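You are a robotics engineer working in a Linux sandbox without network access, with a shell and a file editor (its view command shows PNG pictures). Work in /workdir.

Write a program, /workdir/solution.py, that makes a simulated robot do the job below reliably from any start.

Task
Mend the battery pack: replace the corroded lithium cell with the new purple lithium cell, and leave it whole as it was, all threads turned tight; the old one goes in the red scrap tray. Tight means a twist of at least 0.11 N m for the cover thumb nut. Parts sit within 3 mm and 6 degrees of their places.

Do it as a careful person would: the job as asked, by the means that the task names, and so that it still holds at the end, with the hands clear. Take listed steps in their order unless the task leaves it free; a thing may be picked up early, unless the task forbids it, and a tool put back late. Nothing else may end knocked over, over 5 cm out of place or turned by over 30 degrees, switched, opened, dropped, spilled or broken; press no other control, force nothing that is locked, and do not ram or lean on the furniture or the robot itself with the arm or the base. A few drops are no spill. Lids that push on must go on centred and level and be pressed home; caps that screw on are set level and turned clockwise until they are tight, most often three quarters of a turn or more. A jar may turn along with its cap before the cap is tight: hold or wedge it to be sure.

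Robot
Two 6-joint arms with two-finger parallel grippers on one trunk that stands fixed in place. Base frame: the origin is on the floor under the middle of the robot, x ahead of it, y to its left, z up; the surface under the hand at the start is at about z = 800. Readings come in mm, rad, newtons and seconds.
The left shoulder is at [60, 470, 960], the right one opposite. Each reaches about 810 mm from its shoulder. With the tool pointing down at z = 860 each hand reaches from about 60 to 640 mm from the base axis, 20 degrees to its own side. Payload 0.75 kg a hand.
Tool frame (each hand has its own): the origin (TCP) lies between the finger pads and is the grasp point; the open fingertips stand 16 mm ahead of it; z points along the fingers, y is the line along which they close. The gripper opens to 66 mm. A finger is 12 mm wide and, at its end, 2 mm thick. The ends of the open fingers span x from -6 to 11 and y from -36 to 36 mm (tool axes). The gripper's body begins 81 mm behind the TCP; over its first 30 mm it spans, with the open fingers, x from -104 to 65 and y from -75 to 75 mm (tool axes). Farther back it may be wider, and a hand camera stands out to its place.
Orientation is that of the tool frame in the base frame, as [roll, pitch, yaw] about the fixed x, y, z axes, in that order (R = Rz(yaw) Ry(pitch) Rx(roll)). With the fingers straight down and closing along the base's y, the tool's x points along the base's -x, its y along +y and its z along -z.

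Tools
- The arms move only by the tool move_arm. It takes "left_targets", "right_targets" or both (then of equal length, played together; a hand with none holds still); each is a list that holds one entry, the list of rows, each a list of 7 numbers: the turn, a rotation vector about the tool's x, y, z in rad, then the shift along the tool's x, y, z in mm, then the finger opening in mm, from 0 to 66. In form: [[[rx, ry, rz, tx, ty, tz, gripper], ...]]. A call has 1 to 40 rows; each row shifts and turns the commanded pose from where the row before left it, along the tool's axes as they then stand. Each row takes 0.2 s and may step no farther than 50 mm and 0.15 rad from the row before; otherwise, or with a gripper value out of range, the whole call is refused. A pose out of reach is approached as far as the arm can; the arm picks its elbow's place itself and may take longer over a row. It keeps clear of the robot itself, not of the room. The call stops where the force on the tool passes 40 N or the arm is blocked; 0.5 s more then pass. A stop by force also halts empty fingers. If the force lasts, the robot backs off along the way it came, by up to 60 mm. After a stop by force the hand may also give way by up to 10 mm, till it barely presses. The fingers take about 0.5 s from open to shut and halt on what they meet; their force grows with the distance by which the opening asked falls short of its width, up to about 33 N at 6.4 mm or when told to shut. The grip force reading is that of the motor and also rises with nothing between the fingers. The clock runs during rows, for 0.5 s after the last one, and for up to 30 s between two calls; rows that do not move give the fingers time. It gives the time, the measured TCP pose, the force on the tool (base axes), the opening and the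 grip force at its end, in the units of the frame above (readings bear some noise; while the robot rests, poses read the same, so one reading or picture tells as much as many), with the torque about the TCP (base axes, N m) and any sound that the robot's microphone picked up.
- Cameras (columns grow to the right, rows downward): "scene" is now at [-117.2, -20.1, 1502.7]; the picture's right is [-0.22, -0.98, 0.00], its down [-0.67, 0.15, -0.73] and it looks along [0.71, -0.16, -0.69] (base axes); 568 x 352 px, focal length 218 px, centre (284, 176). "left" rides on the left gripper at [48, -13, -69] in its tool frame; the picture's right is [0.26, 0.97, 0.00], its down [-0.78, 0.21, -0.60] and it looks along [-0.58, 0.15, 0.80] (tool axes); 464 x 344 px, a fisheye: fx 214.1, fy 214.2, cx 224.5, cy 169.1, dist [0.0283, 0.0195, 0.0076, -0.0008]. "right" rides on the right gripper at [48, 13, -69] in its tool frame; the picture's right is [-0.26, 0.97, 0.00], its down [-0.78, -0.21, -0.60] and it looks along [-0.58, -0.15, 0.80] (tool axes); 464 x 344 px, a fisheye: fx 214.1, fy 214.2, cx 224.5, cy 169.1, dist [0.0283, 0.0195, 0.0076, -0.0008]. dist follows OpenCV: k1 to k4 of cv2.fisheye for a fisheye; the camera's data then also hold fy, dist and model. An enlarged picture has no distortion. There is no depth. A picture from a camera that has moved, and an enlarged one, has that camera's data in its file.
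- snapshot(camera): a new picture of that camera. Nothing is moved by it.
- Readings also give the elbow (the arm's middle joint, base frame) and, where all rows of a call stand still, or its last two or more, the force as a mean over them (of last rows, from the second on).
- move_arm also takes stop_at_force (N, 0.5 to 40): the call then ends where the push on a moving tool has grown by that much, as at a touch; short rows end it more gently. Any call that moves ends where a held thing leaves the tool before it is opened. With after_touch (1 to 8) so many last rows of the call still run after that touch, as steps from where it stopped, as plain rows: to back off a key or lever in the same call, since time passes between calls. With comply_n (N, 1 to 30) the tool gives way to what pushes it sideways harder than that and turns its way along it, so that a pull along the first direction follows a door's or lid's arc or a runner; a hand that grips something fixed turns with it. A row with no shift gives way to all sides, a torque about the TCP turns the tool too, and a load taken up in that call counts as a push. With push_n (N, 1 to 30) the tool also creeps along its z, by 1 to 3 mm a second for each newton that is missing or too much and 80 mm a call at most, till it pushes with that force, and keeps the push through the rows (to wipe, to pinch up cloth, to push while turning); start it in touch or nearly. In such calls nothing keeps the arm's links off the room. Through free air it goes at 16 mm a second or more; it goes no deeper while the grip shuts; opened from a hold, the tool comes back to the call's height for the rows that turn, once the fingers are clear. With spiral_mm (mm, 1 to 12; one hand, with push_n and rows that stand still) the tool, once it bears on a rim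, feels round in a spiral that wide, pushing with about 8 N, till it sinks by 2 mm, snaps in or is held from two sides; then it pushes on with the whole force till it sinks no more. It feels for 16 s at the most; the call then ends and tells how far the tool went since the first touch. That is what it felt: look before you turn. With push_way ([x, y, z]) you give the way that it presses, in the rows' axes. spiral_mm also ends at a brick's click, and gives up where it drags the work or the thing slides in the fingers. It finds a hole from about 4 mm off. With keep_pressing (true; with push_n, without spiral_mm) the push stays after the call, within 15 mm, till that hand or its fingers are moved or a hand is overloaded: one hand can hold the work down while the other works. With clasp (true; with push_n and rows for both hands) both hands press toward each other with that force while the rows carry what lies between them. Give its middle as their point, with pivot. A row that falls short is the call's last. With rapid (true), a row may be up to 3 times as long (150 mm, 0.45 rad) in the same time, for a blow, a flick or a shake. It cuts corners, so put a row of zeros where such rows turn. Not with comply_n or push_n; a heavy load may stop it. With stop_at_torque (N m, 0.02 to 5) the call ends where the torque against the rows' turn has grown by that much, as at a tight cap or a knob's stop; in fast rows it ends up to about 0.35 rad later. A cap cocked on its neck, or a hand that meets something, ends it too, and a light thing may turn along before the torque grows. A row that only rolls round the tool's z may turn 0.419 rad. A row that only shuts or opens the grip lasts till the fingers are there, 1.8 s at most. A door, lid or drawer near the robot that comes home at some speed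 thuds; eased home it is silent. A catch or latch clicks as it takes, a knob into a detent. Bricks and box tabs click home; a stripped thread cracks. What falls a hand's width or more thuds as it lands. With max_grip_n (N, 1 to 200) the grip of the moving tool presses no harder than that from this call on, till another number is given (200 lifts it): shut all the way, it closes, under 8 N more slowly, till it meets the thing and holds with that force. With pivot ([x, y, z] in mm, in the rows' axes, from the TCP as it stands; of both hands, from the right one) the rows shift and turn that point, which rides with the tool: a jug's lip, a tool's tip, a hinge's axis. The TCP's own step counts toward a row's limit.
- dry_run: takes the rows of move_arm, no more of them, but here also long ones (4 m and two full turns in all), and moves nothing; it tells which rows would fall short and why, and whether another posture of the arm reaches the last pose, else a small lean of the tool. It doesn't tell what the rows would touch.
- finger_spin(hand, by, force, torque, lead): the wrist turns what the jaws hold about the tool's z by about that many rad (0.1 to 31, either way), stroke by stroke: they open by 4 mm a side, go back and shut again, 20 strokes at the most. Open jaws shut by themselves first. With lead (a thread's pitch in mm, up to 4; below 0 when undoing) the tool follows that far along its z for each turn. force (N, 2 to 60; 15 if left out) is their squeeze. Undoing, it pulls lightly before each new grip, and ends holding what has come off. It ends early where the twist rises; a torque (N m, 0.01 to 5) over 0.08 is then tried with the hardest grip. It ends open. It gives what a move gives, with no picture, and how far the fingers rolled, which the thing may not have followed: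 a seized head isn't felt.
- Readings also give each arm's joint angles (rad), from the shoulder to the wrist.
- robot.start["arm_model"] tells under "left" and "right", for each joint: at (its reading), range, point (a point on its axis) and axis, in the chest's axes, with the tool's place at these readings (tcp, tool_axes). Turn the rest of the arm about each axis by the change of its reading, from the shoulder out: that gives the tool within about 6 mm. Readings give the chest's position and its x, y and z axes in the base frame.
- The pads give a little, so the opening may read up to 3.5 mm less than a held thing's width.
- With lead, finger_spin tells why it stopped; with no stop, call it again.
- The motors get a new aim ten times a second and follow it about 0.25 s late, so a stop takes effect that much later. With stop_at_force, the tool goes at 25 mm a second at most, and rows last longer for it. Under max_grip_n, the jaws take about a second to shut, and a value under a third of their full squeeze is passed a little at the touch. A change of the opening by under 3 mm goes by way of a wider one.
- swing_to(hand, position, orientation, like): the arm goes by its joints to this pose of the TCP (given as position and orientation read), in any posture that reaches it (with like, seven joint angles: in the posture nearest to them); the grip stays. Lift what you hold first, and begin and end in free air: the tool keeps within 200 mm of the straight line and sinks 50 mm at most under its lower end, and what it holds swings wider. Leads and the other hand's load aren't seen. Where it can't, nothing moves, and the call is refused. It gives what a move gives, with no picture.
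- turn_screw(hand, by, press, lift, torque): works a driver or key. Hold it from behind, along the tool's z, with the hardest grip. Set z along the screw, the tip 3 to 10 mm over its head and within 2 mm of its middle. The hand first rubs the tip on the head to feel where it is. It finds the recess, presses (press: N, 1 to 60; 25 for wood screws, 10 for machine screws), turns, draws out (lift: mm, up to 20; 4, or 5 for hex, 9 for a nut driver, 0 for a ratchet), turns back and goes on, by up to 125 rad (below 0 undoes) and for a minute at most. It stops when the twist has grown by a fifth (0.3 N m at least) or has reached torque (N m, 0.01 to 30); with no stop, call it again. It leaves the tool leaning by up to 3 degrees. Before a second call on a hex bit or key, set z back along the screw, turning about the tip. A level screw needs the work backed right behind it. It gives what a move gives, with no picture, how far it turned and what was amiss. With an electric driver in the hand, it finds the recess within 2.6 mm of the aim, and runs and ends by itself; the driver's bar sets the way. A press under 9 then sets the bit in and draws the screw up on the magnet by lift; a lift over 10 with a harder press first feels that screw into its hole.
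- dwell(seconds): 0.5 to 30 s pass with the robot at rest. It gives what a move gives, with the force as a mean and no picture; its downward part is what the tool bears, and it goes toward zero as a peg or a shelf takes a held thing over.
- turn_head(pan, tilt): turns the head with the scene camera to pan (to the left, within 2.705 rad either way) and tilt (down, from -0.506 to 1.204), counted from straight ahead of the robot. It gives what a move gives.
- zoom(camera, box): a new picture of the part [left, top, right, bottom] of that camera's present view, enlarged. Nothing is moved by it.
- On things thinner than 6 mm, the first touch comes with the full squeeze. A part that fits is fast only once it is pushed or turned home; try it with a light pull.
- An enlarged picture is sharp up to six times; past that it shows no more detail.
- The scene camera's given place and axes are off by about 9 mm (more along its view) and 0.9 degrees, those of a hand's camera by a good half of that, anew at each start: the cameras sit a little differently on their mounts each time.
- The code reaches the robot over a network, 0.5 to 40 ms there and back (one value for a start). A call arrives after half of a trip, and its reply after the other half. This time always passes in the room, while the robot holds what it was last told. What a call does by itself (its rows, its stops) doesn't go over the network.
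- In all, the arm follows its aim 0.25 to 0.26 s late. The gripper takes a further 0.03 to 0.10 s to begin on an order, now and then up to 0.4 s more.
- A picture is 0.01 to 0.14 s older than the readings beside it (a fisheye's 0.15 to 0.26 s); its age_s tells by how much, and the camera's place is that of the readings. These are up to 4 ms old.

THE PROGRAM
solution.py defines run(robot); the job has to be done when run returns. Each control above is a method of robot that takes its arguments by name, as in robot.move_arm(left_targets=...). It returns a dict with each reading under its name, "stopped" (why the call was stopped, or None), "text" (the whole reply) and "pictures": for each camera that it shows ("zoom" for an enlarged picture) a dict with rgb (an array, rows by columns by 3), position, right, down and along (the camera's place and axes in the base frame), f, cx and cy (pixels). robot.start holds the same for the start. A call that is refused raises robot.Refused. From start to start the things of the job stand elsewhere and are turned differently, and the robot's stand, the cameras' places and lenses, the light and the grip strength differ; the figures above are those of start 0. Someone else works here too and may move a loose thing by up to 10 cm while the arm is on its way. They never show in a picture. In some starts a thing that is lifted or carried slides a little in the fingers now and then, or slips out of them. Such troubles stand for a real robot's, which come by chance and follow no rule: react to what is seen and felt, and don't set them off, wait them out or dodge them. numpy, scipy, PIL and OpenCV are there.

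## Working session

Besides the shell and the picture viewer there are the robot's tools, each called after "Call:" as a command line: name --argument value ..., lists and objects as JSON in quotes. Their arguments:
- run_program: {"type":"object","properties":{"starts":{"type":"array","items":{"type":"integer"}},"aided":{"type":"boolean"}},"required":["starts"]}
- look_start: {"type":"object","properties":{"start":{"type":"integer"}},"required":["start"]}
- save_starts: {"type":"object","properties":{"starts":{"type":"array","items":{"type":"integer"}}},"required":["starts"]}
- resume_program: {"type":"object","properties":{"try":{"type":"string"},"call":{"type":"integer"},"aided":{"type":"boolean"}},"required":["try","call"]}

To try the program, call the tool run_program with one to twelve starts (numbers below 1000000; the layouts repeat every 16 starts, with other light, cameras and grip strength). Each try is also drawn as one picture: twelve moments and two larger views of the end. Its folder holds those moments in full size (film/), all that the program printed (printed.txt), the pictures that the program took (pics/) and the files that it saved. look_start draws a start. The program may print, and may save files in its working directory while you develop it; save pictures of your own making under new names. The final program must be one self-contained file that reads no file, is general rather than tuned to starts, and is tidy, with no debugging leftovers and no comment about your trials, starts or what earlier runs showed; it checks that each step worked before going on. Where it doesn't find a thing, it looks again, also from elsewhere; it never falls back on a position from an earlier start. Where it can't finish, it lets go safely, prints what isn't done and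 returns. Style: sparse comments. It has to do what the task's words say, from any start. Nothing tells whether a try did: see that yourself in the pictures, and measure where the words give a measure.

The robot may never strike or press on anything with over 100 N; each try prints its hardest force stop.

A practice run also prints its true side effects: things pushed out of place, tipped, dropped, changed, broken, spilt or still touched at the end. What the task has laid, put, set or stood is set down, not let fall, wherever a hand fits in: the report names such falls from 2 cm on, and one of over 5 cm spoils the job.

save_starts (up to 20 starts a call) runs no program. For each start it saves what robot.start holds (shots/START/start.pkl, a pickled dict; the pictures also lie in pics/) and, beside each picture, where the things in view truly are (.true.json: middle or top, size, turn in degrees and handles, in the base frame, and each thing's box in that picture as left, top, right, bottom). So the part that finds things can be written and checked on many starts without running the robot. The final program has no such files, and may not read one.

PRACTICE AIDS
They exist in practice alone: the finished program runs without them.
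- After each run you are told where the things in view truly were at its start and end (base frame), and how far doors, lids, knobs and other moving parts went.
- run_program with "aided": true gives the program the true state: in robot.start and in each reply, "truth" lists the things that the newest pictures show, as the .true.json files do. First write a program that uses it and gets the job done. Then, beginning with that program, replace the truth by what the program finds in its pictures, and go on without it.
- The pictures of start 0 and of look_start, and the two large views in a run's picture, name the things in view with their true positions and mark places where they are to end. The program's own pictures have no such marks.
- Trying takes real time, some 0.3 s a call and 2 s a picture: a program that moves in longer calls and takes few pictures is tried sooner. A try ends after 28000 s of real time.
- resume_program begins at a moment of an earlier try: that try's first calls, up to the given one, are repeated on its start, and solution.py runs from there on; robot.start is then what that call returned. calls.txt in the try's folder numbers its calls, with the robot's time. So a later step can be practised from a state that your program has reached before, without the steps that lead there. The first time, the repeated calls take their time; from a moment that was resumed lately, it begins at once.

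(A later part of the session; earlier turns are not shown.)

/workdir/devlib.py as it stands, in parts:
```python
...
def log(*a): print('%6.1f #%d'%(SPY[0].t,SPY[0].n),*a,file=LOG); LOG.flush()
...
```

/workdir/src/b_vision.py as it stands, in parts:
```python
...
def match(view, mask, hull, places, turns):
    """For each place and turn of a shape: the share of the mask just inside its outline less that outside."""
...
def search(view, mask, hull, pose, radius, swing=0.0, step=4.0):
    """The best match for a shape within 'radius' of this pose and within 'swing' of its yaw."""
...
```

Call:
run_program --starts '[35,37,39,42,45,46,47,38]' --aided true

```text
start 35: the program ran to its end; ended at 1316 s after 1201 calls; force stops 0; side effects: none; picture: runs/031_start35/film.png
truly, at the start (base frame, mm): battery case middle [480.0, 101.0, 849.0], turned -71.0 degrees; purple lithium cell middle [485.0, -22.0, 832.0], turned 144.0 degrees; orange battery cover middle [480.0, 101.0, 865.0], turned -71.0 degrees; cover thumb nut middle [465.0, 145.0, 894.0], turned -71.0 degrees; red scrap tray top [348.0, -66.0, 804.0], turned 34.0 degrees; red scrap tray middle [348.0, -66.0, 812.0], turned 34.0 degrees; parts scale tare button middle [574.0, 125.0, 819.0], slid to -0.0 (shut 0.0, open 2.0); purple spare board middle [545.0, 345.0, 804.0], turned -113.0 degrees; pliers middle [631.0, 279.0, 807.0], turned 2.0 degrees; steel parts dish middle [620.0, -50.0, 821.0], turned -90.0 degrees; silver rechargeable cell middle [590.0, 380.0, 807.0], turned 169.0 degrees; parts scale middle [660.0, 180.0, 809.0], turned -90.0 degrees; blue rechargeable cell middle [620.0, 380.0, 807.0], turned 174.0 degrees; green rechargeable cell middle [650.0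, 380.0, 807.0], turned -180.0 degrees; flux pen middle [654.0, 437.0, 807.0], turned -97.0 degrees
truly, at the end (base frame, mm): battery case middle [479.0, 102.0, 849.0], turned -72.0 degrees; orange battery cover middle [479.0, 101.0, 865.0], turned -71.0 degrees; cover thumb nut middle [464.0, 147.0, 894.0], turned 37.0 degrees; cover thumb nut middle [493.0, 57.0, 894.0], turned -102.0 degrees; corroded lithium cell middle [352.0, -68.0, 836.0], turned -87.0 degrees; red scrap tray top [349.0, -67.0, 804.0], turned 34.0 degrees; purple spare board middle [545.0, 345.0, 804.0], turned -113.0 degrees; silver rechargeable cell middle [590.0, 380.0, 807.0], turned 169.0 degrees; red scrap tray middle [349.0, -67.0, 812.0], turned 34.0 degrees; wing nut middle [558.0, 585.0, 807.0], turned -50.0 degrees; circuit board with a cold joint middle [600.0, 520.0, 806.0], turned -84.0 degrees; blue rechargeable cell middle [620.0, 380.0, 807.0], turned 174.0 degrees
truly, parts that move: parts scale tare button slides from 0 (shut) to 2 (open) mm: -0 at the start, -0 to -0 on the way, -0 at the end; charger spring contact slides from 0 (shut) to 4 (open) mm: -0 at the start, -0 to -0 on the way, -0 at the end; top drawer unit drawer slides from 0 (shut) to 455 (open) mm: 0 at the start, 0 to 0 on the way, 0 at the end
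done

start 37: the program ran to its end; ended at 1253 s after 1139 calls; force stops 0; side effects: none; picture: runs/031_start37/film.png
truly, at the start (base frame, mm): battery case middle [410.0, 46.0, 849.0], turned -123.0 degrees; purple lithium cell middle [432.0, -180.0, 832.0], turned -22.0 degrees; orange battery cover middle [410.0, 46.0, 865.0], turned -123.0 degrees; cover thumb nut middle [435.0, 85.0, 894.0], turned -123.0 degrees; cover thumb nut middle [384.0, 6.0, 894.0], turned -123.0 degrees; red scrap tray top [320.0, -90.0, 804.0], turned 86.0 degrees; red scrap tray middle [320.0, -90.0, 812.0], turned 86.0 degrees; steel parts dish middle [570.0, -100.0, 821.0], turned -90.0 degrees; parts scale tare button middle [524.0, 75.0, 819.0], slid to -0.0 (shut 0.0, open 2.0); purple spare board middle [495.0, 295.0, 804.0], turned -113.0 degrees; pliers middle [581.0, 229.0, 807.0], turned 2.0 degrees; sponge middle [740.0, -140.0, 816.0]; parts scale middle [610.0, 130.0, 809.0], turned -90.0 degrees; silver rechargeable cell middle [540.0, 330.0, 807.0], turned 169.0 degrees
truly, at the end (base frame, mm): battery case middle [407.0, 45.0, 849.0], turned -123.0 degrees; orange battery cover middle [408.0, 45.0, 865.0], turned -123.0 degrees; cover thumb nut middle [432.0, 85.0, 894.0], turned 77.0 degrees; cover thumb nut middle [381.0, 6.0, 894.0], turned 133.0 degrees; corroded lithium cell middle [320.0, -91.0, 836.0], turned -88.0 degrees; red scrap tray top [320.0, -90.0, 804.0], turned 86.0 degrees; purple spare board middle [495.0, 295.0, 804.0], turned -113.0 degrees; wing nut middle [508.0, 535.0, 807.0], turned -50.0 degrees; silver rechargeable cell middle [540.0, 330.0, 807.0], turned 169.0 degrees; circuit board with a cold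 joint middle [550.0, 470.0, 806.0], turned -84.0 degrees; red scrap tray middle [320.0, -90.0, 812.0], turned 86.0 degrees; blue rechargeable cell middle [570.0, 330.0, 807.0], turned 174.0 degrees; brass wool tip cleaner middle [560.0, 585.0, 814.0], turned -90.0 degrees; green rechargeable cell middle [600.0, 330.0, 807.0], turned -180.0 degrees; flux pen middle [604.0, 387.0, 807.0], turned -97.0 degrees; pliers middle [581.0, 229.0, 807.0], turned 2.0 degrees
truly, parts that move: parts scale tare button slides from 0 (shut) to 2 (open) mm: -0 at the start, -0 to -0 on the way, -0 at the end
done

start 39: the program ran to its end; ended at 1381 s after 1259 calls; force stops 0; side effects: none; picture: runs/031_start39/film.png
truly, at the start (base frame, mm): battery case middle [289.0, 10.0, 849.0], turned -80.0 degrees; purple lithium cell middle [441.0, -70.0, 832.0], turned 52.0 degrees; orange battery cover middle [289.0, 10.0, 865.0], turned -80.0 degrees; cover thumb nut middle [281.0, 56.0, 894.0], turned -80.0 degrees; cover thumb nut middle [297.0, -36.0, 894.0], turned -80.0 degrees; red scrap tray top [414.0, -226.0, 804.0], turned 24.0 degrees; red scrap tray middle [414.0, -226.0, 812.0], turned 24.0 degrees; steel parts dish middle [570.0, -200.0, 821.0], turned -90.0 degrees; purple spare board middle [495.0, 195.0, 804.0], turned -113.0 degrees; parts scale middle [610.0, 30.0, 809.0], turned -90.0 degrees; pliers middle [581.0, 129.0, 807.0], turned 2.0 degrees; silver rechargeable cell middle [540.0, 230.0, 807.0], turned 169.0 degrees; blue rechargeable cell middle [570.0, 230.0, 807.0], turned 174.0 degrees
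truly, at the end (base frame, mm): battery case middle [290.0, 2.0, 849.0], turned -80.0 degrees; orange battery cover middle [290.0, 2.0, 865.0], turned -80.0 degrees; cover thumb nut middle [282.0, 48.0, 894.0], turned 29.0 degrees; cover thumb nut middle [298.0, -45.0, 894.0], turned -113.0 degrees; corroded lithium cell middle [413.0, -225.0, 836.0], turned -47.0 degrees; red scrap tray top [415.0, -225.0, 804.0], turned 24.0 degrees; red scrap tray middle [415.0, -225.0, 812.0], turned 24.0 degrees; wing nut middle [508.0, 435.0, 807.0], turned -50.0 degrees; large nut middle [488.0, 510.0, 803.0], turned -90.0 degrees; large washer middle [503.0, 475.0, 801.0], turned -10.0 degrees; circuit board with a cold joint middle [550.0, 370.0, 806.0], turned -84.0 degrees; purple spare board middle [495.0, 195.0, 804.0], turned -113.0 degrees; brass wool tip cleaner middle [560.0, 485.0, 814.0], turned -90.0 degrees; silver rechargeable cell middle [540.0, 230.0, 807.0], turned 169.0 degrees; blue rechargeable cell middle [570.0, 230.0, 807.0], turned 174.0 degrees
truly, parts that move: parts scale tare button slides from 0 (shut) to 2 (open) mm: -0 at the start, -0 to -0 on the way, -0 at the end
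done

start 42: the program ran to its end; ended at 1279 s after 1134 calls; force stops 0; side effects: none; picture: runs/031_start42/film.png
truly, at the start (base frame, mm): battery case middle [444.0, -121.0, 849.0], turned -89.0 degrees; purple lithium cell middle [325.0, -87.0, 832.0], turned -143.0 degrees; orange battery cover middle [444.0, -121.0, 865.0], turned -89.0 degrees; cover thumb nut middle [446.0, -168.0, 894.0], turned -89.0 degrees; red scrap tray top [293.0, -205.0, 804.0], turned 88.0 degrees; parts scale tare button middle [524.0, -25.0, 819.0], slid to -0.0 (shut 0.0, open 2.0); purple spare board middle [495.0, 195.0, 804.0], turned -113.0 degrees; red scrap tray middle [293.0, -205.0, 812.0], turned 88.0 degrees; pliers middle [581.0, 129.0, 807.0], turned 2.0 degrees; parts scale middle [610.0, 30.0, 809.0], turned -90.0 degrees; silver rechargeable cell middle [540.0, 230.0, 807.0], turned 169.0 degrees; blue rechargeable cell middle [570.0, 230.0, 807.0], turned 174.0 degrees; steel parts dish middle [570.0, -200.0, 821.0], turned -90.0 degrees; green rechargeable cell middle [600.0, 230.0, 807.0], turned 180.0 degrees; flux pen middle [604.0, 287.0, 807.0], turned -97.0 degrees
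truly, at the end (base frame, mm): battery case middle [442.0, -122.0, 849.0], turned -90.0 degrees; purple lithium cell middle [442.0, -122.0, 838.0], turned -156.0 degrees; orange battery cover middle [442.0, -123.0, 865.0], turned -90.0 degrees; cover thumb nut middle [442.0, -75.0, 894.0], turned 70.0 degrees; cover thumb nut middle [441.0, -169.0, 894.0], turned -123.0 degrees; corroded lithium cell middle [292.0, -199.0, 836.0], turned -90.0 degrees; red scrap tray top [293.0, -205.0, 804.0], turned 88.0 degrees; red scrap tray middle [293.0, -205.0, 812.0], turned 88.0 degrees; wing nut middle [508.0, 435.0, 807.0], turned -50.0 degrees; large nut middle [488.0, 510.0, 803.0], turned -90.0 degrees; large washer middle [503.0, 475.0, 801.0], turned -10.0 degrees; circuit board with a cold joint middle [550.0, 370.0, 806.0], turned -84.0 degrees; brass wool tip cleaner middle [560.0, 485.0, 814.0], turned -90.0 degrees; purple spare board middle [495.0, 195.0, 804.0], turned -113.0 degrees; silver rechargeable cell middle [540.0, 230.0, 807.0], turned 169.0 degrees; blue rechargeable cell middle [570.0, 230.0, 807.0], turned 174.0 degrees
truly, parts that move: parts scale tare button slides from 0 (shut) to 2 (open) mm: -0 at the start, -0 to -0 on the way, -0 at the end; top drawer unit drawer slides from 0 (shut) to 455 (open) mm: 0 at the start, 0 to 0 on the way, 0 at the end
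done

start 45: the program ran to its end; ended at 1196 s after 1069 calls; force stops 0; side effects: none; picture: runs/031_start45/film.png
truly, at the start (base frame, mm): battery case middle [447.0, 149.0, 849.0], turned -45.0 degrees; purple lithium cell middle [497.0, -59.0, 832.0], turned 101.0 degrees; orange battery cover middle [447.0, 149.0, 865.0], turned -45.0 degrees; cover thumb nut middle [414.0, 183.0, 894.0], turned -45.0 degrees; cover thumb nut middle [480.0, 116.0, 894.0], turned -45.0 degrees; red scrap tray top [383.0, -60.0, 804.0], turned 120.0 degrees; red scrap tray middle [383.0, -60.0, 812.0], turned 120.0 degrees; parts scale tare button middle [574.0, 75.0, 819.0], slid to -0.0 (shut 0.0, open 2.0); purple spare board middle [545.0, 295.0, 804.0], turned -113.0 degrees; steel parts dish middle [620.0, -100.0, 821.0], turned -90.0 degrees
truly, at the end (base frame, mm): battery case middle [444.0, 153.0, 849.0], turned -46.0 degrees; orange battery cover middle [444.0, 152.0, 865.0], turned -46.0 degrees; cover thumb nut middle [411.0, 187.0, 894.0], turned 144.0 degrees; cover thumb nut middle [477.0, 119.0, 894.0], turned 49.0 degrees; corroded lithium cell middle [376.0, -64.0, 836.0], turned -68.0 degrees; red scrap tray top [383.0, -61.0, 804.0], turned 120.0 degrees; purple spare board middle [545.0, 295.0, 804.0], turned -113.0 degrees; wing nut middle [558.0, 535.0, 807.0], turned -50.0 degrees; red scrap tray middle [383.0, -61.0, 812.0], turned 120.0 degrees; silver rechargeable cell middle [590.0, 330.0, 807.0], turned 169.0 degrees
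truly, parts that move: parts scale tare button slides from 0 (shut) to 2 (open) mm: -0 at the start, -0 to -0 on the way, -0 at the end; charger spring contact slides from 0 (shut) to 4 (open) mm: -0 at the start, -0 to -0 on the way, -0 at the end; top drawer unit drawer slides from 0 (shut) to 455 (open) mm: 0 at the start, 0 to 0 on the way, 0 at the end
tightening thumb nut 1: thumb nut 1 is not where it was
done

start 46: the program ran to its end; ended at 1261 s after 1141 calls; force stops 0; side effects: none; picture: runs/031_start46/film.png
truly, at the start (base frame, mm): battery case middle [429.0, -8.0, 849.0], turned -88.0 degrees; purple lithium cell middle [344.0, -122.0, 832.0], turned 130.0 degrees; orange battery cover middle [429.0, -8.0, 865.0], turned -88.0 degrees; cover thumb nut middle [427.0, 39.0, 894.0], turned -88.0 degrees; red scrap tray top [433.0, -183.0, 804.0], turned 15.0 degrees; red scrap tray middle [433.0, -183.0, 812.0], turned 15.0 degrees; parts scale tare button middle [574.0, 25.0, 819.0], slid to -0.0 (shut 0.0, open 2.0); purple spare board middle [545.0, 245.0, 804.0], turned -113.0 degrees
truly, at the end (base frame, mm): battery case middle [431.0, -10.0, 849.0], turned -89.0 degrees; orange battery cover middle [430.0, -11.0, 865.0], turned -89.0 degrees; cover thumb nut middle [430.0, 37.0, 894.0], turned 31.0 degrees; cover thumb nut middle [432.0, -57.0, 894.0], turned 162.0 degrees; corroded lithium cell middle [432.0, -182.0, 836.0], turned -94.0 degrees; red scrap tray top [433.0, -183.0, 804.0], turned 15.0 degrees; red scrap tray middle [433.0, -183.0, 812.0], turned 15.0 degrees; wing nut middle [558.0, 485.0, 807.0], turned -50.0 degrees; large nut middle [538.0, 560.0, 803.0], turned -90.0 degrees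; large washer middle [553.0, 525.0, 801.0], turned -10.0 degrees; purple spare board middle [545.0, 245.0, 804.0], turned -113.0 degrees
truly, parts that move: parts scale tare button slides from 0 (shut) to 2 (open) mm: -0 at the start, -0 to -0 on the way, -0 at the end; charger spring contact slides from 0 (shut) to 4 (open) mm: -0 at the start, -0 to -0 on the way, -0 at the end; top drawer unit drawer slides from 0 (shut) to 455 (open) mm: 0 at the start, 0 to 0 on the way, 0 at the end
done

start 47: the program ran to its end; ended at 1230 s after 1126 calls; force stops 0; side effects: none; picture: runs/031_start47/film.png
truly, at the start (base frame, mm): battery case middle [362.0, -10.0, 849.0], turned -35.0 degrees; purple lithium cell middle [455.0, -117.0, 832.0], turned -90.0 degrees; orange battery cover middle [362.0, -10.0, 865.0], turned -35.0 degrees; cover thumb nut middle [324.0, 17.0, 894.0], turned -35.0 degrees; red scrap tray top [365.0, -145.0, 804.0], turned 58.0 degrees; red scrap tray middle [365.0, -145.0, 812.0], turned 58.0 degrees; purple spare board middle [495.0, 245.0, 804.0], turned -113.0 degrees; parts scale tare button middle [524.0, 25.0, 819.0], slid to -0.0 (shut 0.0, open 2.0); steel parts dish middle [570.0, -150.0, 821.0], turned -90.0 degrees; pliers middle [581.0, 179.0, 807.0], turned 2.0 degrees; silver rechargeable cell middle [540.0, 280.0, 807.0], turned 169.0 degrees; parts scale middle [610.0, 80.0, 809.0], turned -90.0 degrees; blue rechargeable cell middle [570.0, 280.0, 807.0], turned 174.0 degrees; green rechargeable cell middle [600.0, 280.0, 807.0], turned -180.0 degrees; flux pen middle [604.0, 337.0, 807.0], turned -97.0 degrees; circuit board with a cold joint middle [550.0, 420.0, 806.0], turned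 -84.0 degrees
truly, at the end (base frame, mm): battery case middle [358.0, -9.0, 849.0], turned -33.0 degrees; orange battery cover middle [358.0, -10.0, 865.0], turned -33.0 degrees; cover thumb nut middle [319.0, 16.0, 894.0], turned 175.0 degrees; cover thumb nut middle [397.0, -35.0, 894.0], turned -84.0 degrees; corroded lithium cell middle [366.0, -144.0, 836.0], turned -81.0 degrees; red scrap tray top [365.0, -145.0, 804.0], turned 58.0 degrees; wing nut middle [508.0, 485.0, 807.0], turned -50.0 degrees; red scrap tray middle [365.0, -145.0, 812.0], turned 58.0 degrees; large washer middle [503.0, 525.0, 801.0], turned -10.0 degrees; large nut middle [488.0, 560.0, 803.0], turned -90.0 degrees; purple spare board middle [495.0, 245.0, 804.0], turned -113.0 degrees; circuit board with a cold joint middle [550.0, 420.0, 806.0], turned -84.0 degrees; silver rechargeable cell middle [540.0, 280.0, 807.0], turned 169.0 degrees; brass wool tip cleaner middle [560.0, 535.0, 814.0], turned -90.0 degrees; blue rechargeable cell middle [570.0, 280.0, 807.0], turned 174.0 degrees
truly, parts that move: parts scale tare button slides from 0 (shut) to 2 (open) mm: -0 at the start, -0 to -0 on the way, -0 at the end; top drawer unit drawer slides from 0 (shut) to 455 (open) mm: 0 at the start, 0 to 0 on the way, 0 at the end; charger spring contact slides from 0 (shut) to 4 (open) mm: -0 at the start, -0 to -0 on the way, -0 at the end
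done

start 38: the program ran to its end; ended at 1208 s after 1099 calls; force stops 0; side effects: none; picture: runs/031_start38/film.png
truly, at the start (base frame, mm): battery case middle [291.0, 28.0, 849.0], turned -80.0 degrees; purple lithium cell middle [389.0, -114.0, 832.0], turned 85.0 degrees; orange battery cover middle [291.0, 28.0, 865.0], turned -80.0 degrees; cover thumb nut middle [283.0, 75.0, 894.0], turned -80.0 degrees; cover thumb nut middle [299.0, -18.0, 894.0], turned -80.0 degrees; red scrap tray top [292.0, -115.0, 804.0], turned -21.0 degrees; red scrap tray middle [292.0, -115.0, 812.0], turned -21.0 degrees; parts scale tare button middle [524.0, 75.0, 819.0], slid to -0.0 (shut 0.0, open 2.0); purple spare board middle [495.0, 295.0, 804.0], turned -113.0 degrees; steel parts dish middle [570.0, -100.0, 821.0], turned -90.0 degrees; pliers middle [581.0, 229.0, 807.0], turned 2.0 degrees; parts scale middle [610.0, 130.0, 809.0], turned -90.0 degrees; silver rechargeable cell middle [540.0, 330.0, 807.0], turned 169.0 degrees; blue rechargeable cell middle [570.0, 330.0, 807.0], turned 174.0 degrees; green rechargeable cell middle [600.0, 330.0, 807.0], turned 180.0 degrees; flux pen middle [604.0, 387.0, 807.0], turned -97.0 degrees
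truly, at the end (base frame, mm): battery case middle [290.0, 39.0, 849.0], turned -82.0 degrees; purple lithium cell middle [290.0, 39.0, 838.0], turned 87.0 degrees; orange battery cover middle [290.0, 38.0, 865.0], turned -81.0 degrees; cover thumb nut middle [283.0, 85.0, 894.0], turned 82.0 degrees; cover thumb nut middle [296.0, -8.0, 894.0], turned -41.0 degrees; corroded lithium cell middle [290.0, -117.0, 836.0], turned -72.0 degrees; red scrap tray top [292.0, -116.0, 804.0], turned -21.0 degrees; red scrap tray middle [292.0, -116.0, 812.0], turned -21.0 degrees; purple spare board middle [495.0, 295.0, 804.0], turned -113.0 degrees; wing nut middle [508.0, 535.0, 807.0], turned -50.0 degrees; large washer middle [503.0, 575.0, 801.0], turned -10.0 degrees; silver rechargeable cell middle [540.0, 330.0, 807.0], turned 169.0 degrees; circuit board with a cold joint middle [550.0, 470.0, 806.0], turned -84.0 degrees; blue rechargeable cell middle [570.0, 330.0, 807.0], turned 174.0 degrees; brass wool tip cleaner middle [560.0, 585.0, 814.0], turned -90.0 degrees; green rechargeable cell middle [600.0, 330.0, 807.0], turned 180.0 degrees
truly, parts that move: parts scale tare button slides from 0 (shut) to 2 (open) mm: -0 at the start, -0 to -0 on the way, -0 at the end; top drawer unit drawer slides from 0 (shut) to 455 (open) mm: 0 at the start, 0 to 0 on the way, 0 at the end; charger spring contact slides from 0 (shut) to 4 (open) mm: -0 at the start, -0 to -0 on the way, -0 at the end
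done
```

```bash
cd /workdir; cat > sum.py <<'EOF'
import sys,re,glob,collections,numpy as np
runs=sorted(sum((glob.glob('/workdir/runs/%s*'%a) for a in sys.argv[1:]),[]))
sh=collections.defaultdict(list)
for r in runs:
    print('==',r.split('/')[-1])
    tight=[]
    for l in open(r+'/log.txt'):
        l=l.rstrip(); s=l.split(None,2)[2] if len(l.split())>2 else l
        nums=lambda t:[float(x) for x in re.findall(r'-?\d+\.\d*',t)]
        show=False
        if re.search('TROUBLE|NOTE|REFUSED|Traceback|Error|SOMEONE|scout|recover',l): show=True
        if s.startswith('seek') and float(l.split()[0])>20: show=True
        m=re.match(r'regard (.*) share (\S+) \[(.*?)\] \[(.*?)\]',s)
        if m: sh['regard '+m[1].rstrip('12 ')].append(float(m[2])); show=float(m[2])<.58 or max(map(abs,nums(m[3])))>3.3 or max(map(abs,nums(m[4])))>3
        m=re.match(r'confirm (\D*)\d? (\d\.\d+) \[(.*?)\]',s)
        if m: sh['confirm '+m[1].strip()].append(float(m[2])); show=float(m[2])<.6 or max(map(abs,nums(m[3])))>2.5
        m=re.match(r'sight \w+ (\D*)\d? \[.*share \[(.*?)\] moved \[(.*?)\]',s)
        if m: b=max(nums(m[2])); sh['sight '+m[1].strip()].append(b); show=b<.7 or max(map(abs,nums(m[3])))>9
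        m=re.match(r'(watch share|check pack|in hand|stud) (\S+)',s)
        if m: sh[m[1]].append(float(m[2])); show=float(m[2])<(.8 if m[1][0]=='w' else .62)
        m=re.match(r'calibrated.*share (\S+)',s)
        if m: sh['calibrated'].append(float(m[1]))
        m=re.match(r'peck.*depth (\S+)',s)
        if m: sh['peck depth'].append(float(m[1])); show=float(m[1])<4.5
        m=re.match(r'seated.*proud (\S+)',s)
        if m: sh['proud'].append(float(m[1]))
        m=re.match(r'put .*height (\S+)',s)
        if m: sh['put height'].append(float(m[1])); show=abs(float(m[1]))>3
        m=re.match(r'grasp .*miss \[(.*?)\]',s)
        if m: sh['grasp miss'].append(np.linalg.norm(nums(m[1]))); show=sh['grasp miss'][-1]>1.7
        m=re.match(r'lift nut: pack risen (\S+)',s)
        if m: sh['risen'].append(float(m[1])); show=float(m[1])>3
        if s.startswith('do z') and ' None ' not in s: w=s.split(); tight.append('z%s %s %s'%(w[2],w[9][:5],' '.join(w[10+(w[9]!='tight'):][-3:])))
        if show: print(l[:190])
    print('   ',' | '.join(tight))
for k,v in sorted(sh.items()): print('%-28s n %3d'%(k,len(v)),np.round(np.percentile(v,[0,10,50,100]),2))
EOF
python3 sum.py 031
```

```text
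== 031_start35
 802.2 #684 stud 0.00 [0. 0. 0.] nudge [0. 0. 0.] [0. 0. 0.]
 808.0 #691    peck miss [ 0.05 -0.15  0.21] depth 1.3 drift [ 0.94 -1.46]
 811.2 #696 stud 0.00 [0. 0. 0.] nudge [0. 0. 0.] [0. 0. 0.]
 820.3 #707    peck miss [ 0.03 -0.15  0.29] depth 1.4 drift [ 0.56 -0.15]
 823.5 #712 stud 0.00 [0. 0. 0.] nudge [1. 0. 0.] [ 0.36 -0.93 -0.01]
 829.3 #719    peck miss [ 0.19  0.18 -0.46] depth 1.6 drift [ 0.4  -0.49]
 833.2 #725 stud 0.00 [0. 0. 0.] nudge [-1.  0.  0.] [-0.36  0.93  0.01]
 835.8 #728    peck miss [ 0.12 -0.11 -0.23] depth 1.6 drift [ 1.07 -0.71]
 839.0 #733 stud 0.00 [0. 0. 0.] nudge [0.5  0.87 0.  ] [-0.63 -0.78 -0.  ]
 841.6 #736    peck miss [ 0.14 -0.04  0.95] depth 1.6 drift [ 1.15 -1.66]
 845.6 #742 stud 0.00 [0. 0. 0.] nudge [-0.5  -0.87  0.  ] [0.63 0.78 0.01]
 848.3 #745    peck miss [ 0.13 -0.08 -0.19] depth 1.8 drift [ 0.56 -1.05]
 851.5 #750 stud 0.00 [0. 0. 0.] nudge [-0.5   0.87  0.  ] [-0.99  0.15 -0.  ]
1034.3 #921 stud 0.00 [0. 0. 0.] nudge [0. 0. 0.] [0. 0. 0.]
    z2.9 tight 3.3:0.10 3.2:0.14 3.2:0.14 | z4.1 pack 3.4:0.10 3.3:0.11 3.2:0.10 | z1.0 finge 2.9:0.05 2.6:0.13 | z3.7 tight 2.2:0.19 2.2:0.17 | z1.2 finge -0.3:0.06 -0.4:0.01 -0.7:0.19 | z5.1 tight -1.0:0.23
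== 031_start37
 218.4 #193 regard thumb nut 1 share 0.54 [ 1.07  0.29 -0.05] [-0.29  0.17  0.01] grip [-1.07  0.29 18.05]
 741.3 #631 regard the cover share 0.99 [ 0.49  0.14 -6.29] [ 0.17 -0.61  0.15] grip [ 2.73 -0.14 43.49]
 799.4 #684 stud 0.00 [0. 0. 0.] nudge [0. 0. 0.] [0. 0. 0.]
1034.7 #924 stud 0.00 [0. 0. 0.] nudge [0. 0. 0.] [0. 0. 0.]
    z3.6 pack 3.7:0.13 3.6:0.12 3.5:0.10 | z3.0 tight 3.2:0.18 3.1:0.23 | z2.8 tight 3.3:0.13 3.2:0.14 3.1:0.17 | z1.5 tight -0.2:0.01 -0.3:-0.03 -0.6:0.23
== 031_start38
 226.7 #202 put thumb nut 1 [420.  96. 800.] yaw -45.0 height -3.2
 447.4 #387    seek the contact board 0.25 [328.5 420.5 800. ] yaw -66.1
 483.5 #416    seek the contact board 0.25 [388.5 428.5 800. ] yaw -48.1
 536.9 #463    seek the contact board 0.25 [328.5 420.5 800. ] yaw -72.1
 596.1 #518 put the new cell [288. -40. 800.] yaw 67.5 height -3.1
 603.4 #524    seek the contact board 0.26 [388.5 428.5 800. ] yaw -48.1
 657.6 #570    seek the contact board 0.25 [328.5 420.5 800. ] yaw -72.1
 744.1 #651 regard the cover share 1.00 [-0.77 -0.18 -6.47] [-0.31  0.82  0.15] grip [ 2.02 -0.18 43.26]
 805.5 #707 stud 0.00 [0. 0. 0.] nudge [0. 0. 0.] [0. 0. 0.]
 982.4 #879 stud 0.00 [0. 0. 0.] nudge [0. 0. 0.] [0. 0. 0.]
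1016.6 #911    watch share 0.73 [0.68 2.28 0.01] 2.8
1197.9 #1091 regard the pack share 0.23 [1.23 0.89 0.85] [-1.6   0.5   0.39] grip [ 1.34  0.89 72.9 ]
1197.9 #1091 regard the pack share 0.70 [ -8.54  -0.09 -15.24] [-0.02 -0.57  0.27] grip [11.1  -0.09 88.98]
    z4.0 tight 3.5:0.09 3.4:0.18 3.3:0.20 | z3.9 tight 3.2:0.10 3.1:0.18 3.0:0.13 | z5.1 tight -0.1:0.18 -0.2:0.15
== 031_start39
 773.5 #646 stud 0.00 [0. 0. 0.] nudge [0. 0. 0.] [0. 0. 0.]
 781.7 #656    peck miss [ 0.05  0.47 -2.04] depth -4.0 drift [-0.05 -0.47]
 786.5 #663 stud 0.00 [0. 0. 0.] nudge [0. 0. 0.] [0. 0. 0.]
 792.3 #670    peck miss [0.01 0.06 0.34] depth 1.4 drift [ 0.9  -0.94]
 795.5 #675 stud 0.00 [0. 0. 0.] nudge [1. 0. 0.] [ 0.04 -1.   -0.01]
 804.5 #686    peck miss [-0.17  0.03  0.13] depth 1.7 drift [ 0.87 -1.22]
 808.5 #692 stud 0.00 [0. 0. 0.] nudge [-1.  0.  0.] [-0.05  1.    0.01]
 817.5 #703    peck miss [0.08 0.08 0.49] depth 1.4 drift [ 0.62 -1.56]
 821.4 #709 stud 0.00 [0. 0. 0.] nudge [0.5  0.87 0.  ] [-0.84 -0.54 -0.01]
 830.4 #720    peck miss [0.35 0.07 0.23] depth 1.5 drift [ 0.15 -1.36]
 833.6 #725 stud 0.00 [0. 0. 0.] nudge [-0.5  -0.87  0.  ] [0.85 0.53 0.  ]
 841.0 #734    peck miss [-0.27 -0.05 -0.23] depth 1.5 drift [ 0.78 -0.94]
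 844.2 #739 stud 0.00 [0. 0. 0.] nudge [-0.5   0.87  0.  ] [-0.89  0.46  0.01]
1050.0 #935 stud 0.00 [0. 0. 0.] nudge [0. 0. 0.] [0. 0. 0.]
    z2.6 tight 3.2:0.12 3.1:0.15 3.1:0.20 | z3.8 pack 2.6:0.08 2.5:0.12 2.4:0.09 | z0.8 finge 2.1:0.03 | z1.2 finge 1.7:-0.07 1.4:0.15 1.3:0.18 | z1.1 finge 0.7:0.02 0.6:-0.06 0.2:0.05 | z5.5 tight -0.1:0.25 | z2.2 tight -0.1:0.00 -0.2:0.19 -0.2:0.20
== 031_start42
 390.3 #328 put thumb nut 2 [376. 188. 800.] yaw -45.0 height -3.2
 791.6 #663 stud 0.00 [0. 0. 0.] nudge [0. 0. 0.] [0. 0. 0.]
 800.4 #674    peck miss [-0.26 -0.51 -0.72] depth 1.9 drift [ 0.37 -1.37]
 804.3 #680 stud 0.00 [0. 0. 0.] nudge [0. 0. 0.] [0. 0. 0.]
 811.7 #689    peck miss [ 0.29 -0.05  0.31] depth 1.8 drift [ 0.42 -1.54]
 814.8 #694 stud 0.00 [0. 0. 0.] nudge [1. 0. 0.] [ 0.1  -1.   -0.01]
 819.0 #699    peck miss [-0.2  -0.1   0.21] depth 1.7 drift [ 0.62 -0.98]
 822.2 #704 stud 0.00 [0. 0. 0.] nudge [-1.  0.  0.] [-0.1   1.    0.01]
1018.9 #889 stud 0.00 [0. 0. 0.] nudge [0. 0. 0.] [0. 0. 0.]
    z2.6 tight 2.5:0.10 2.4:0.15 2.3:0.15 | z3.4 tight 3.0:0.12 2.9:0.14 2.9:0.14 | z4.6 tight -0.1:0.04 -0.2:0.16 -0.2:0.20
== 031_start45
 745.0 #639 confirm thumb nut 1 0.00 [0. 0. 0.]
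 745.0 #639 TROUBLE tightening thumb nut 1 thumb nut 1 is not where it was
 752.3 #645    seek thumb nut 1 0.73 [315.6 255.7 800. ] yaw -44.6
 794.8 #678 stud 0.00 [0. 0. 0.] nudge [0. 0. 0.] [0. 0. 0.]
 978.3 #858 stud 0.00 [0. 0. 0.] nudge [0. 0. 0.] [0. 0. 0.]
    z3.7 tight 3.2:0.15 3.2:0.11 3.1:0.19 | z4.5 tight 3.7:0.04 3.3:0.09 3.3:0.19 | z3.9 tight -0.1:-0.01 -0.2:0.11 -0.3:0.20
== 031_start46
 807.6 #700 stud 0.00 [0. 0. 0.] nudge [0. 0. 0.] [0. 0. 0.]
 810.1 #703    peck miss [-0.05 -0.23 -0.77] depth 1.3 drift [ 0.26 -1.06]
 813.1 #708 stud 0.00 [0. 0. 0.] nudge [0. 0. 0.] [0. 0. 0.]
 817.2 #713    peck miss [ 0.08 -0.19  0.51] depth 1.5 drift [ 0.25 -1.11]
 820.3 #718 stud 0.00 [0. 0. 0.] nudge [1. 0. 0.] [-0.05 -1.   -0.01]
 822.8 #721    peck miss [-0.13  0.13  0.07] depth 1.6 drift [ 0.46 -1.72]
 825.8 #726 stud 0.00 [0. 0. 0.] nudge [-1.  0.  0.] [0.05 1.   0.01]
1008.6 #900 stud 0.00 [0. 0. 0.] nudge [0. 0. 0.] [0. 0. 0.]
    z2.5 tight 3.3:0.09 3.3:0.15 3.2:0.19 | z1.3 tight 3.3:-0.08 3.0:0.15 2.9:0.21 | z2.9 tight -0.3:-0.08 -0.4:0.15 -0.5:0.20
== 031_start47
 783.2 #680 stud 0.00 [0. 0. 0.] nudge [0. 0. 0.] [0. 0. 0.]
 790.2 #689    peck miss [-0.04  0.18  0.1 ] depth 0.6 drift [ 1.77 -1.17]
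 793.3 #694 stud 0.00 [0. 0. 0.] nudge [0. 0. 0.] [0. 0. 0.]
 994.1 #893 stud 0.00 [0. 0. 0.] nudge [0. 0. 0.] [0. 0. 0.]
    z2.1 tight 3.4:0.05 3.1:0.14 3.0:0.14 | z3.3 tight 3.0:0.06 2.7:0.18 2.6:0.19 | z3.7 tight -0.1:0.09 -0.2:0.18 -0.3:0.19
calibrated                   n  20 [0.76 0.78 0.84 0.88]
check pack                   n  24 [0.67 0.67 0.98 1.  ]
confirm the contact board    n   8 [1. 1. 1. 1.]
confirm the corroded cell    n   8 [1. 1. 1. 1.]
confirm the cover            n   8 [1. 1. 1. 1.]
confirm the new cell         n  16 [0.93 0.94 0.97 0.98]
confirm the pack             n  39 [0.9 1.  1.  1. ]
confirm thumb nut            n  17 [0.   0.9  0.94 1.  ]
grasp miss                   n  95 [0.17 0.33 0.63 1.64]
in hand                      n  35 [0.9  0.92 0.97 1.  ]
peck depth                   n  59 [-4.   1.4  6.2  7.8]
proud                        n  24 [-1.  -0.7 -0.1  1.1]
put height                   n  71 [-3.2 -2.1 -0.7  1.4]
regard the contact board     n  16 [0.99 0.99 1.   1.  ]
regard the corroded cell     n  16 [1. 1. 1. 1.]
regard the cover             n  16 [0.92 0.98 1.   1.  ]
regard the new cell          n  16 [0.84 0.9  0.98 1.  ]
regard the pack              n  16 [0.23 0.74 1.   1.  ]
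regard thumb nut             n  32 [0.54 0.7  0.76 0.88]
risen                        n  16 [-2.1 -0.5  0.1  0.9]
sight the contact board      n   8 [0.99 1.   1.   1.  ]
sight the corroded cell      n  16 [1. 1. 1. 1.]
sight the cover              n   8 [0.85 0.92 1.   1.  ]
sight the new cell           n  16 [0.85 0.88 0.93 0.98]
sight the pack               n 112 [0.8  0.82 0.88 0.99]
sight the scrap tray         n   8 [0.77 0.81 1.   1.  ]
sight thumb nut              n  17 [1. 1. 1. 1.]
stud                         n  35 [0. 0. 0. 0.]
watch share                  n 308 [0.73 0.99 1.   1.  ]
```

```bash
cd /workdir && for s in 39 35; do awk '/== tightening thumb nut 1/{f=1} f' runs/031_start$s/log.txt | grep "do z\|watch\|centre\|==\|run z" | awk '/do z/{c++} c>0' | cut -c1-200 | head -42; echo; done
```

```text
 961.7 #845    do z 2.7 op 15.6 F 19 free 0.030 None 12.4:0.02 11.2:0.02 10.0:0.03 8.8:-0.01 7.8:0.02
 968.9 #851    watch share 1.00 [ 0.88 -0.21  0.01] 0.2
 976.8 #861    centre [-0.18  0.04 -0.1 ]
1000.5 #888    do z 2.6 op 15.6 F 16 free 0.030 tight 6.1:0.03 5.8:0.01 5.4:0.02 5.1:0.01 4.7:0.01 4.4:-0.06 4.0:0.01 3.7:0.05 3.3:0.12 3.2:0.12 3.1:0.15 3.1:0.20
1002.9 #892    watch share 0.99 [-0.19  0.2   0.01] -0.6
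1004.2 #893 == tightening thumb nut 2 0
1050.0 #935    watch share 1.00 [-0.3  -0.33  0.01] 0.0
1063.5 #950    run z 4.8 op 15.6 undone 39.4 [ 0.03 -0.01]
1070.5 #956    watch share 0.95 [-0.11  0.93  0.06] 0.1
1072.3 #958    centre [0.15 0.02 0.31]
1082.4 #967    run z 5.0 op 16.0 undone 33.7 [0.   0.02]
1089.5 #973    watch share 0.95 [-3.95  0.29  0.04] -4.1
1092.9 #977    centre [ 0.18 -0.4   0.28]
1103.0 #986    run z 4.3 op 16.0 undone 28.0 [0.01 0.03]
1110.4 #992    watch share 0.93 [1.13 1.03 0.02] 1.6
1112.2 #994    centre [ 0.16 -0.1   0.11]
1122.3 #1003    run z 4.8 op 16.3 undone 22.3 [0.04 0.01]
1129.2 #1009    watch share 0.95 [-0.61  0.23 -0.01] -0.3
1131.0 #1011    centre [-0.06  0.11  0.15]
1141.1 #1020    run z 4.7 op 16.7 undone 16.6 [-0.03  0.04]
1148.0 #1026    watch share 0.93 [-5.32  1.34  0.05] -5.5
1149.8 #1028    centre [ 0.24 -0.08 -0.16]
1159.9 #1037    run z 4.3 op 16.0 undone 10.9 [0.03 0.04]
1166.8 #1043    watch share 0.91 [0.99 0.44 0.01] 1.0
1168.6 #1045    centre [-0.26  0.04  0.12]
1181.3 #1057    do z 3.7 op 15.6 F 18 free 0.030 None 9.7:-0.07 8.5:-0.04 7.3:-0.06 7.0:-0.02 6.6:-0.02 6.3:0.00 5.9:0.02 5.6:-0.01 5.2:-0.01
1188.6 #1063    watch share 0.92 [-0.51  0.46  0.04] 0.2
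1190.4 #1065    centre [ 0.22 -0.14  0.18]
1219.3 #1100    do z 3.8 op 16.0 F 14 free 0.030 pack turned 4.2:0.02 3.8:-0.01 3.5:0.04 3.1:0.06 3.0:0.11 3.0:0.06 2.9:0.08 2.8:0.09 2.7:0.10 2.6:0.08 2.5:0.12 2.4:0.09
1225.0 #1106    watch share 1.00 [-31.5    4.54   0.2 ] -33.3
1226.8 #1108    centre [ 0.23 -0.22 -0.51]
1230.2 #1112    do z 0.8 op 16.3 F 21 free 0.030 fingers slid 2.1:0.03
1234.3 #1118    watch share 1.00 [-0.11  0.51  0.04] -0.2
1239.2 #1124    centre [-0.03 -0.18 -0.09]
1247.6 #1134    do z 1.2 op 16.0 F 17 free 0.030 fingers slid 1.7:-0.07 1.4:0.15 1.3:0.18
1252.2 #1140    watch share 1.00 [-2.14  1.03  0.03] -2.5
1257.1 #1146    centre [-0.26  0.15  0.28]
1272.8 #1165    do z 1.1 op 16.0 F 11 free 0.030 fingers slid 1.0:0.14 0.9:0.13 0.8:0.09 0.7:0.02 0.6:-0.06 0.2:0.05
1277.5 #1171    watch share 0.92 [-11.27   4.61   0.04] -13.1
1279.3 #1173    centre [-0.14  0.11 -0.45]
1284.1 #1179    do z 5.5 op 15.6 F 8 free 0.030 tight -0.1:0.25
1286.5 #1183    watch share 1.00 [ 0.1   1.04 -0.02] -0.2

 958.8 #846    do z 2.8 op 15.8 F 18 free 0.030 None 12.4:0.02 11.2:0.00 10.0:-0.02 8.8:-0.03 7.8:-0.01
 965.7 #852    watch share 1.00 [-0.1   0.03 -0.  ] -0.3
 967.5 #854    centre [-0.39  0.16 -0.07]
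 990.3 #880    do z 2.9 op 15.8 F 18 free 0.030 tight 6.5:0.04 6.1:-0.01 5.7:0.01 5.4:-0.02 5.1:0.01 4.7:-0.04 4.3:0.00 4.0:0.02 3.7:0.03 3.3:0.10 3.2:0.14 3.2:0.14
 992.8 #884    watch share 1.00 [ 1.59  0.73 -0.01] -1.6
 994.1 #885 == tightening thumb nut 2 0
1034.3 #921    watch share 1.00 [ 0.32 -0.08  0.02] 0.1
1042.9 #930    run z 4.9 op 15.5 undone 39.6 [ 0.02 -0.01]
1050.2 #936    watch share 1.00 [-0.82  0.57  0.03] -0.5
1052.0 #938    centre [-0.02 -0.1  -0.1 ]
1062.1 #947    run z 5.2 op 16.4 undone 33.9 [0.04 0.02]
1069.4 #953    watch share 1.00 [ 0.01 -0.03  0.03] 0.3
1072.8 #957    centre [-0.27 -0.11 -0.36]
1083.0 #966    run z 5.0 op 16.7 undone 28.2 [0.06 0.  ]
1089.9 #972    watch share 1.00 [-0.48  0.15  0.02] 0.1
1091.7 #974    centre [-0.13 -0.09 -0.11]
1101.9 #983    run z 4.9 op 16.7 undone 22.5 [ 0.05 -0.03]
1108.8 #989    watch share 1.00 [-0.4   0.14  0.  ] 0.2
1112.2 #993    centre [-0.27  0.14 -0.11]
1122.4 #1002    run z 4.7 op 15.5 undone 16.8 [0.04 0.04]
1129.3 #1008    watch share 1.00 [-0.13 -0.06  0.03] -0.2
1131.2 #1010    centre [-0.46 -0.   -0.16]
1141.3 #1019    run z 4.8 op 16.4 undone 11.1 [0.06 0.02]
1148.2 #1025    watch share 1.00 [-0.16 -0.05  0.02] -0.1
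1150.1 #1027    centre [ 0.36  0.14 -0.27]
1162.9 #1039    do z 4.9 op 16.7 F 14 free 0.030 None 9.9:-0.01 8.7:-0.02 7.5:0.01 7.2:0.02 6.8:0.00 6.5:-0.01 6.1:-0.05 5.8:-0.05 5.4:-0.03
1169.8 #1045    watch share 1.00 [-0.19  0.04  0.01] -0.0
1173.3 #1049    centre [ 0.18 -0.33 -0.18]
1194.2 #1074    do z 4.1 op 16.7 F 14 free 0.030 pack turned 5.1:0.00 4.7:-0.02 4.4:0.01 4.0:-0.04 3.7:0.08 3.6:0.04 3.5:0.13 3.4:0.10 3.3:0.11 3.2:0.10
1199.8 #1080    watch share 0.99 [-13.1   -4.49   0.08] -14.4
1201.7 #1082    centre [-0.1  -0.36 -0.22]
1207.5 #1089    do z 1.0 op 15.8 F 18 free 0.030 fingers slid 2.9:0.05 2.6:0.13
1212.1 #1095    watch share 0.99 [-10.74  -0.87   0.07] -11.7
1213.9 #1097    centre [-0.11  0.31  0.56]
1221.5 #1106    do z 3.7 op 16.4 F 16 free 0.030 tight 2.2:0.19 2.2:0.17
1224.0 #1110    watch share 1.00 [-13.19   0.31   0.04] -14.3
1225.3 #1111 == trying thumb nut 1 again 0
1239.1 #1123    watch share 1.00 [ 0.36 -0.31  0.04] 0.0
1240.9 #1125    centre [ 0.42 -0.02 -0.59]
1255.7 #1143    do z 1.2 op 15.8 F 14 free 0.030 fingers slid -0.1:0.15 -0.2:0.10 -0.3:0.06 -0.4:0.01 -0.7:0.19
1260.3 #1149    watch share 1.00 [ 0.14 -0.11 -0.  ] -0.4
1262.0 #1151    centre [-0.35  0.3   0.35]
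```

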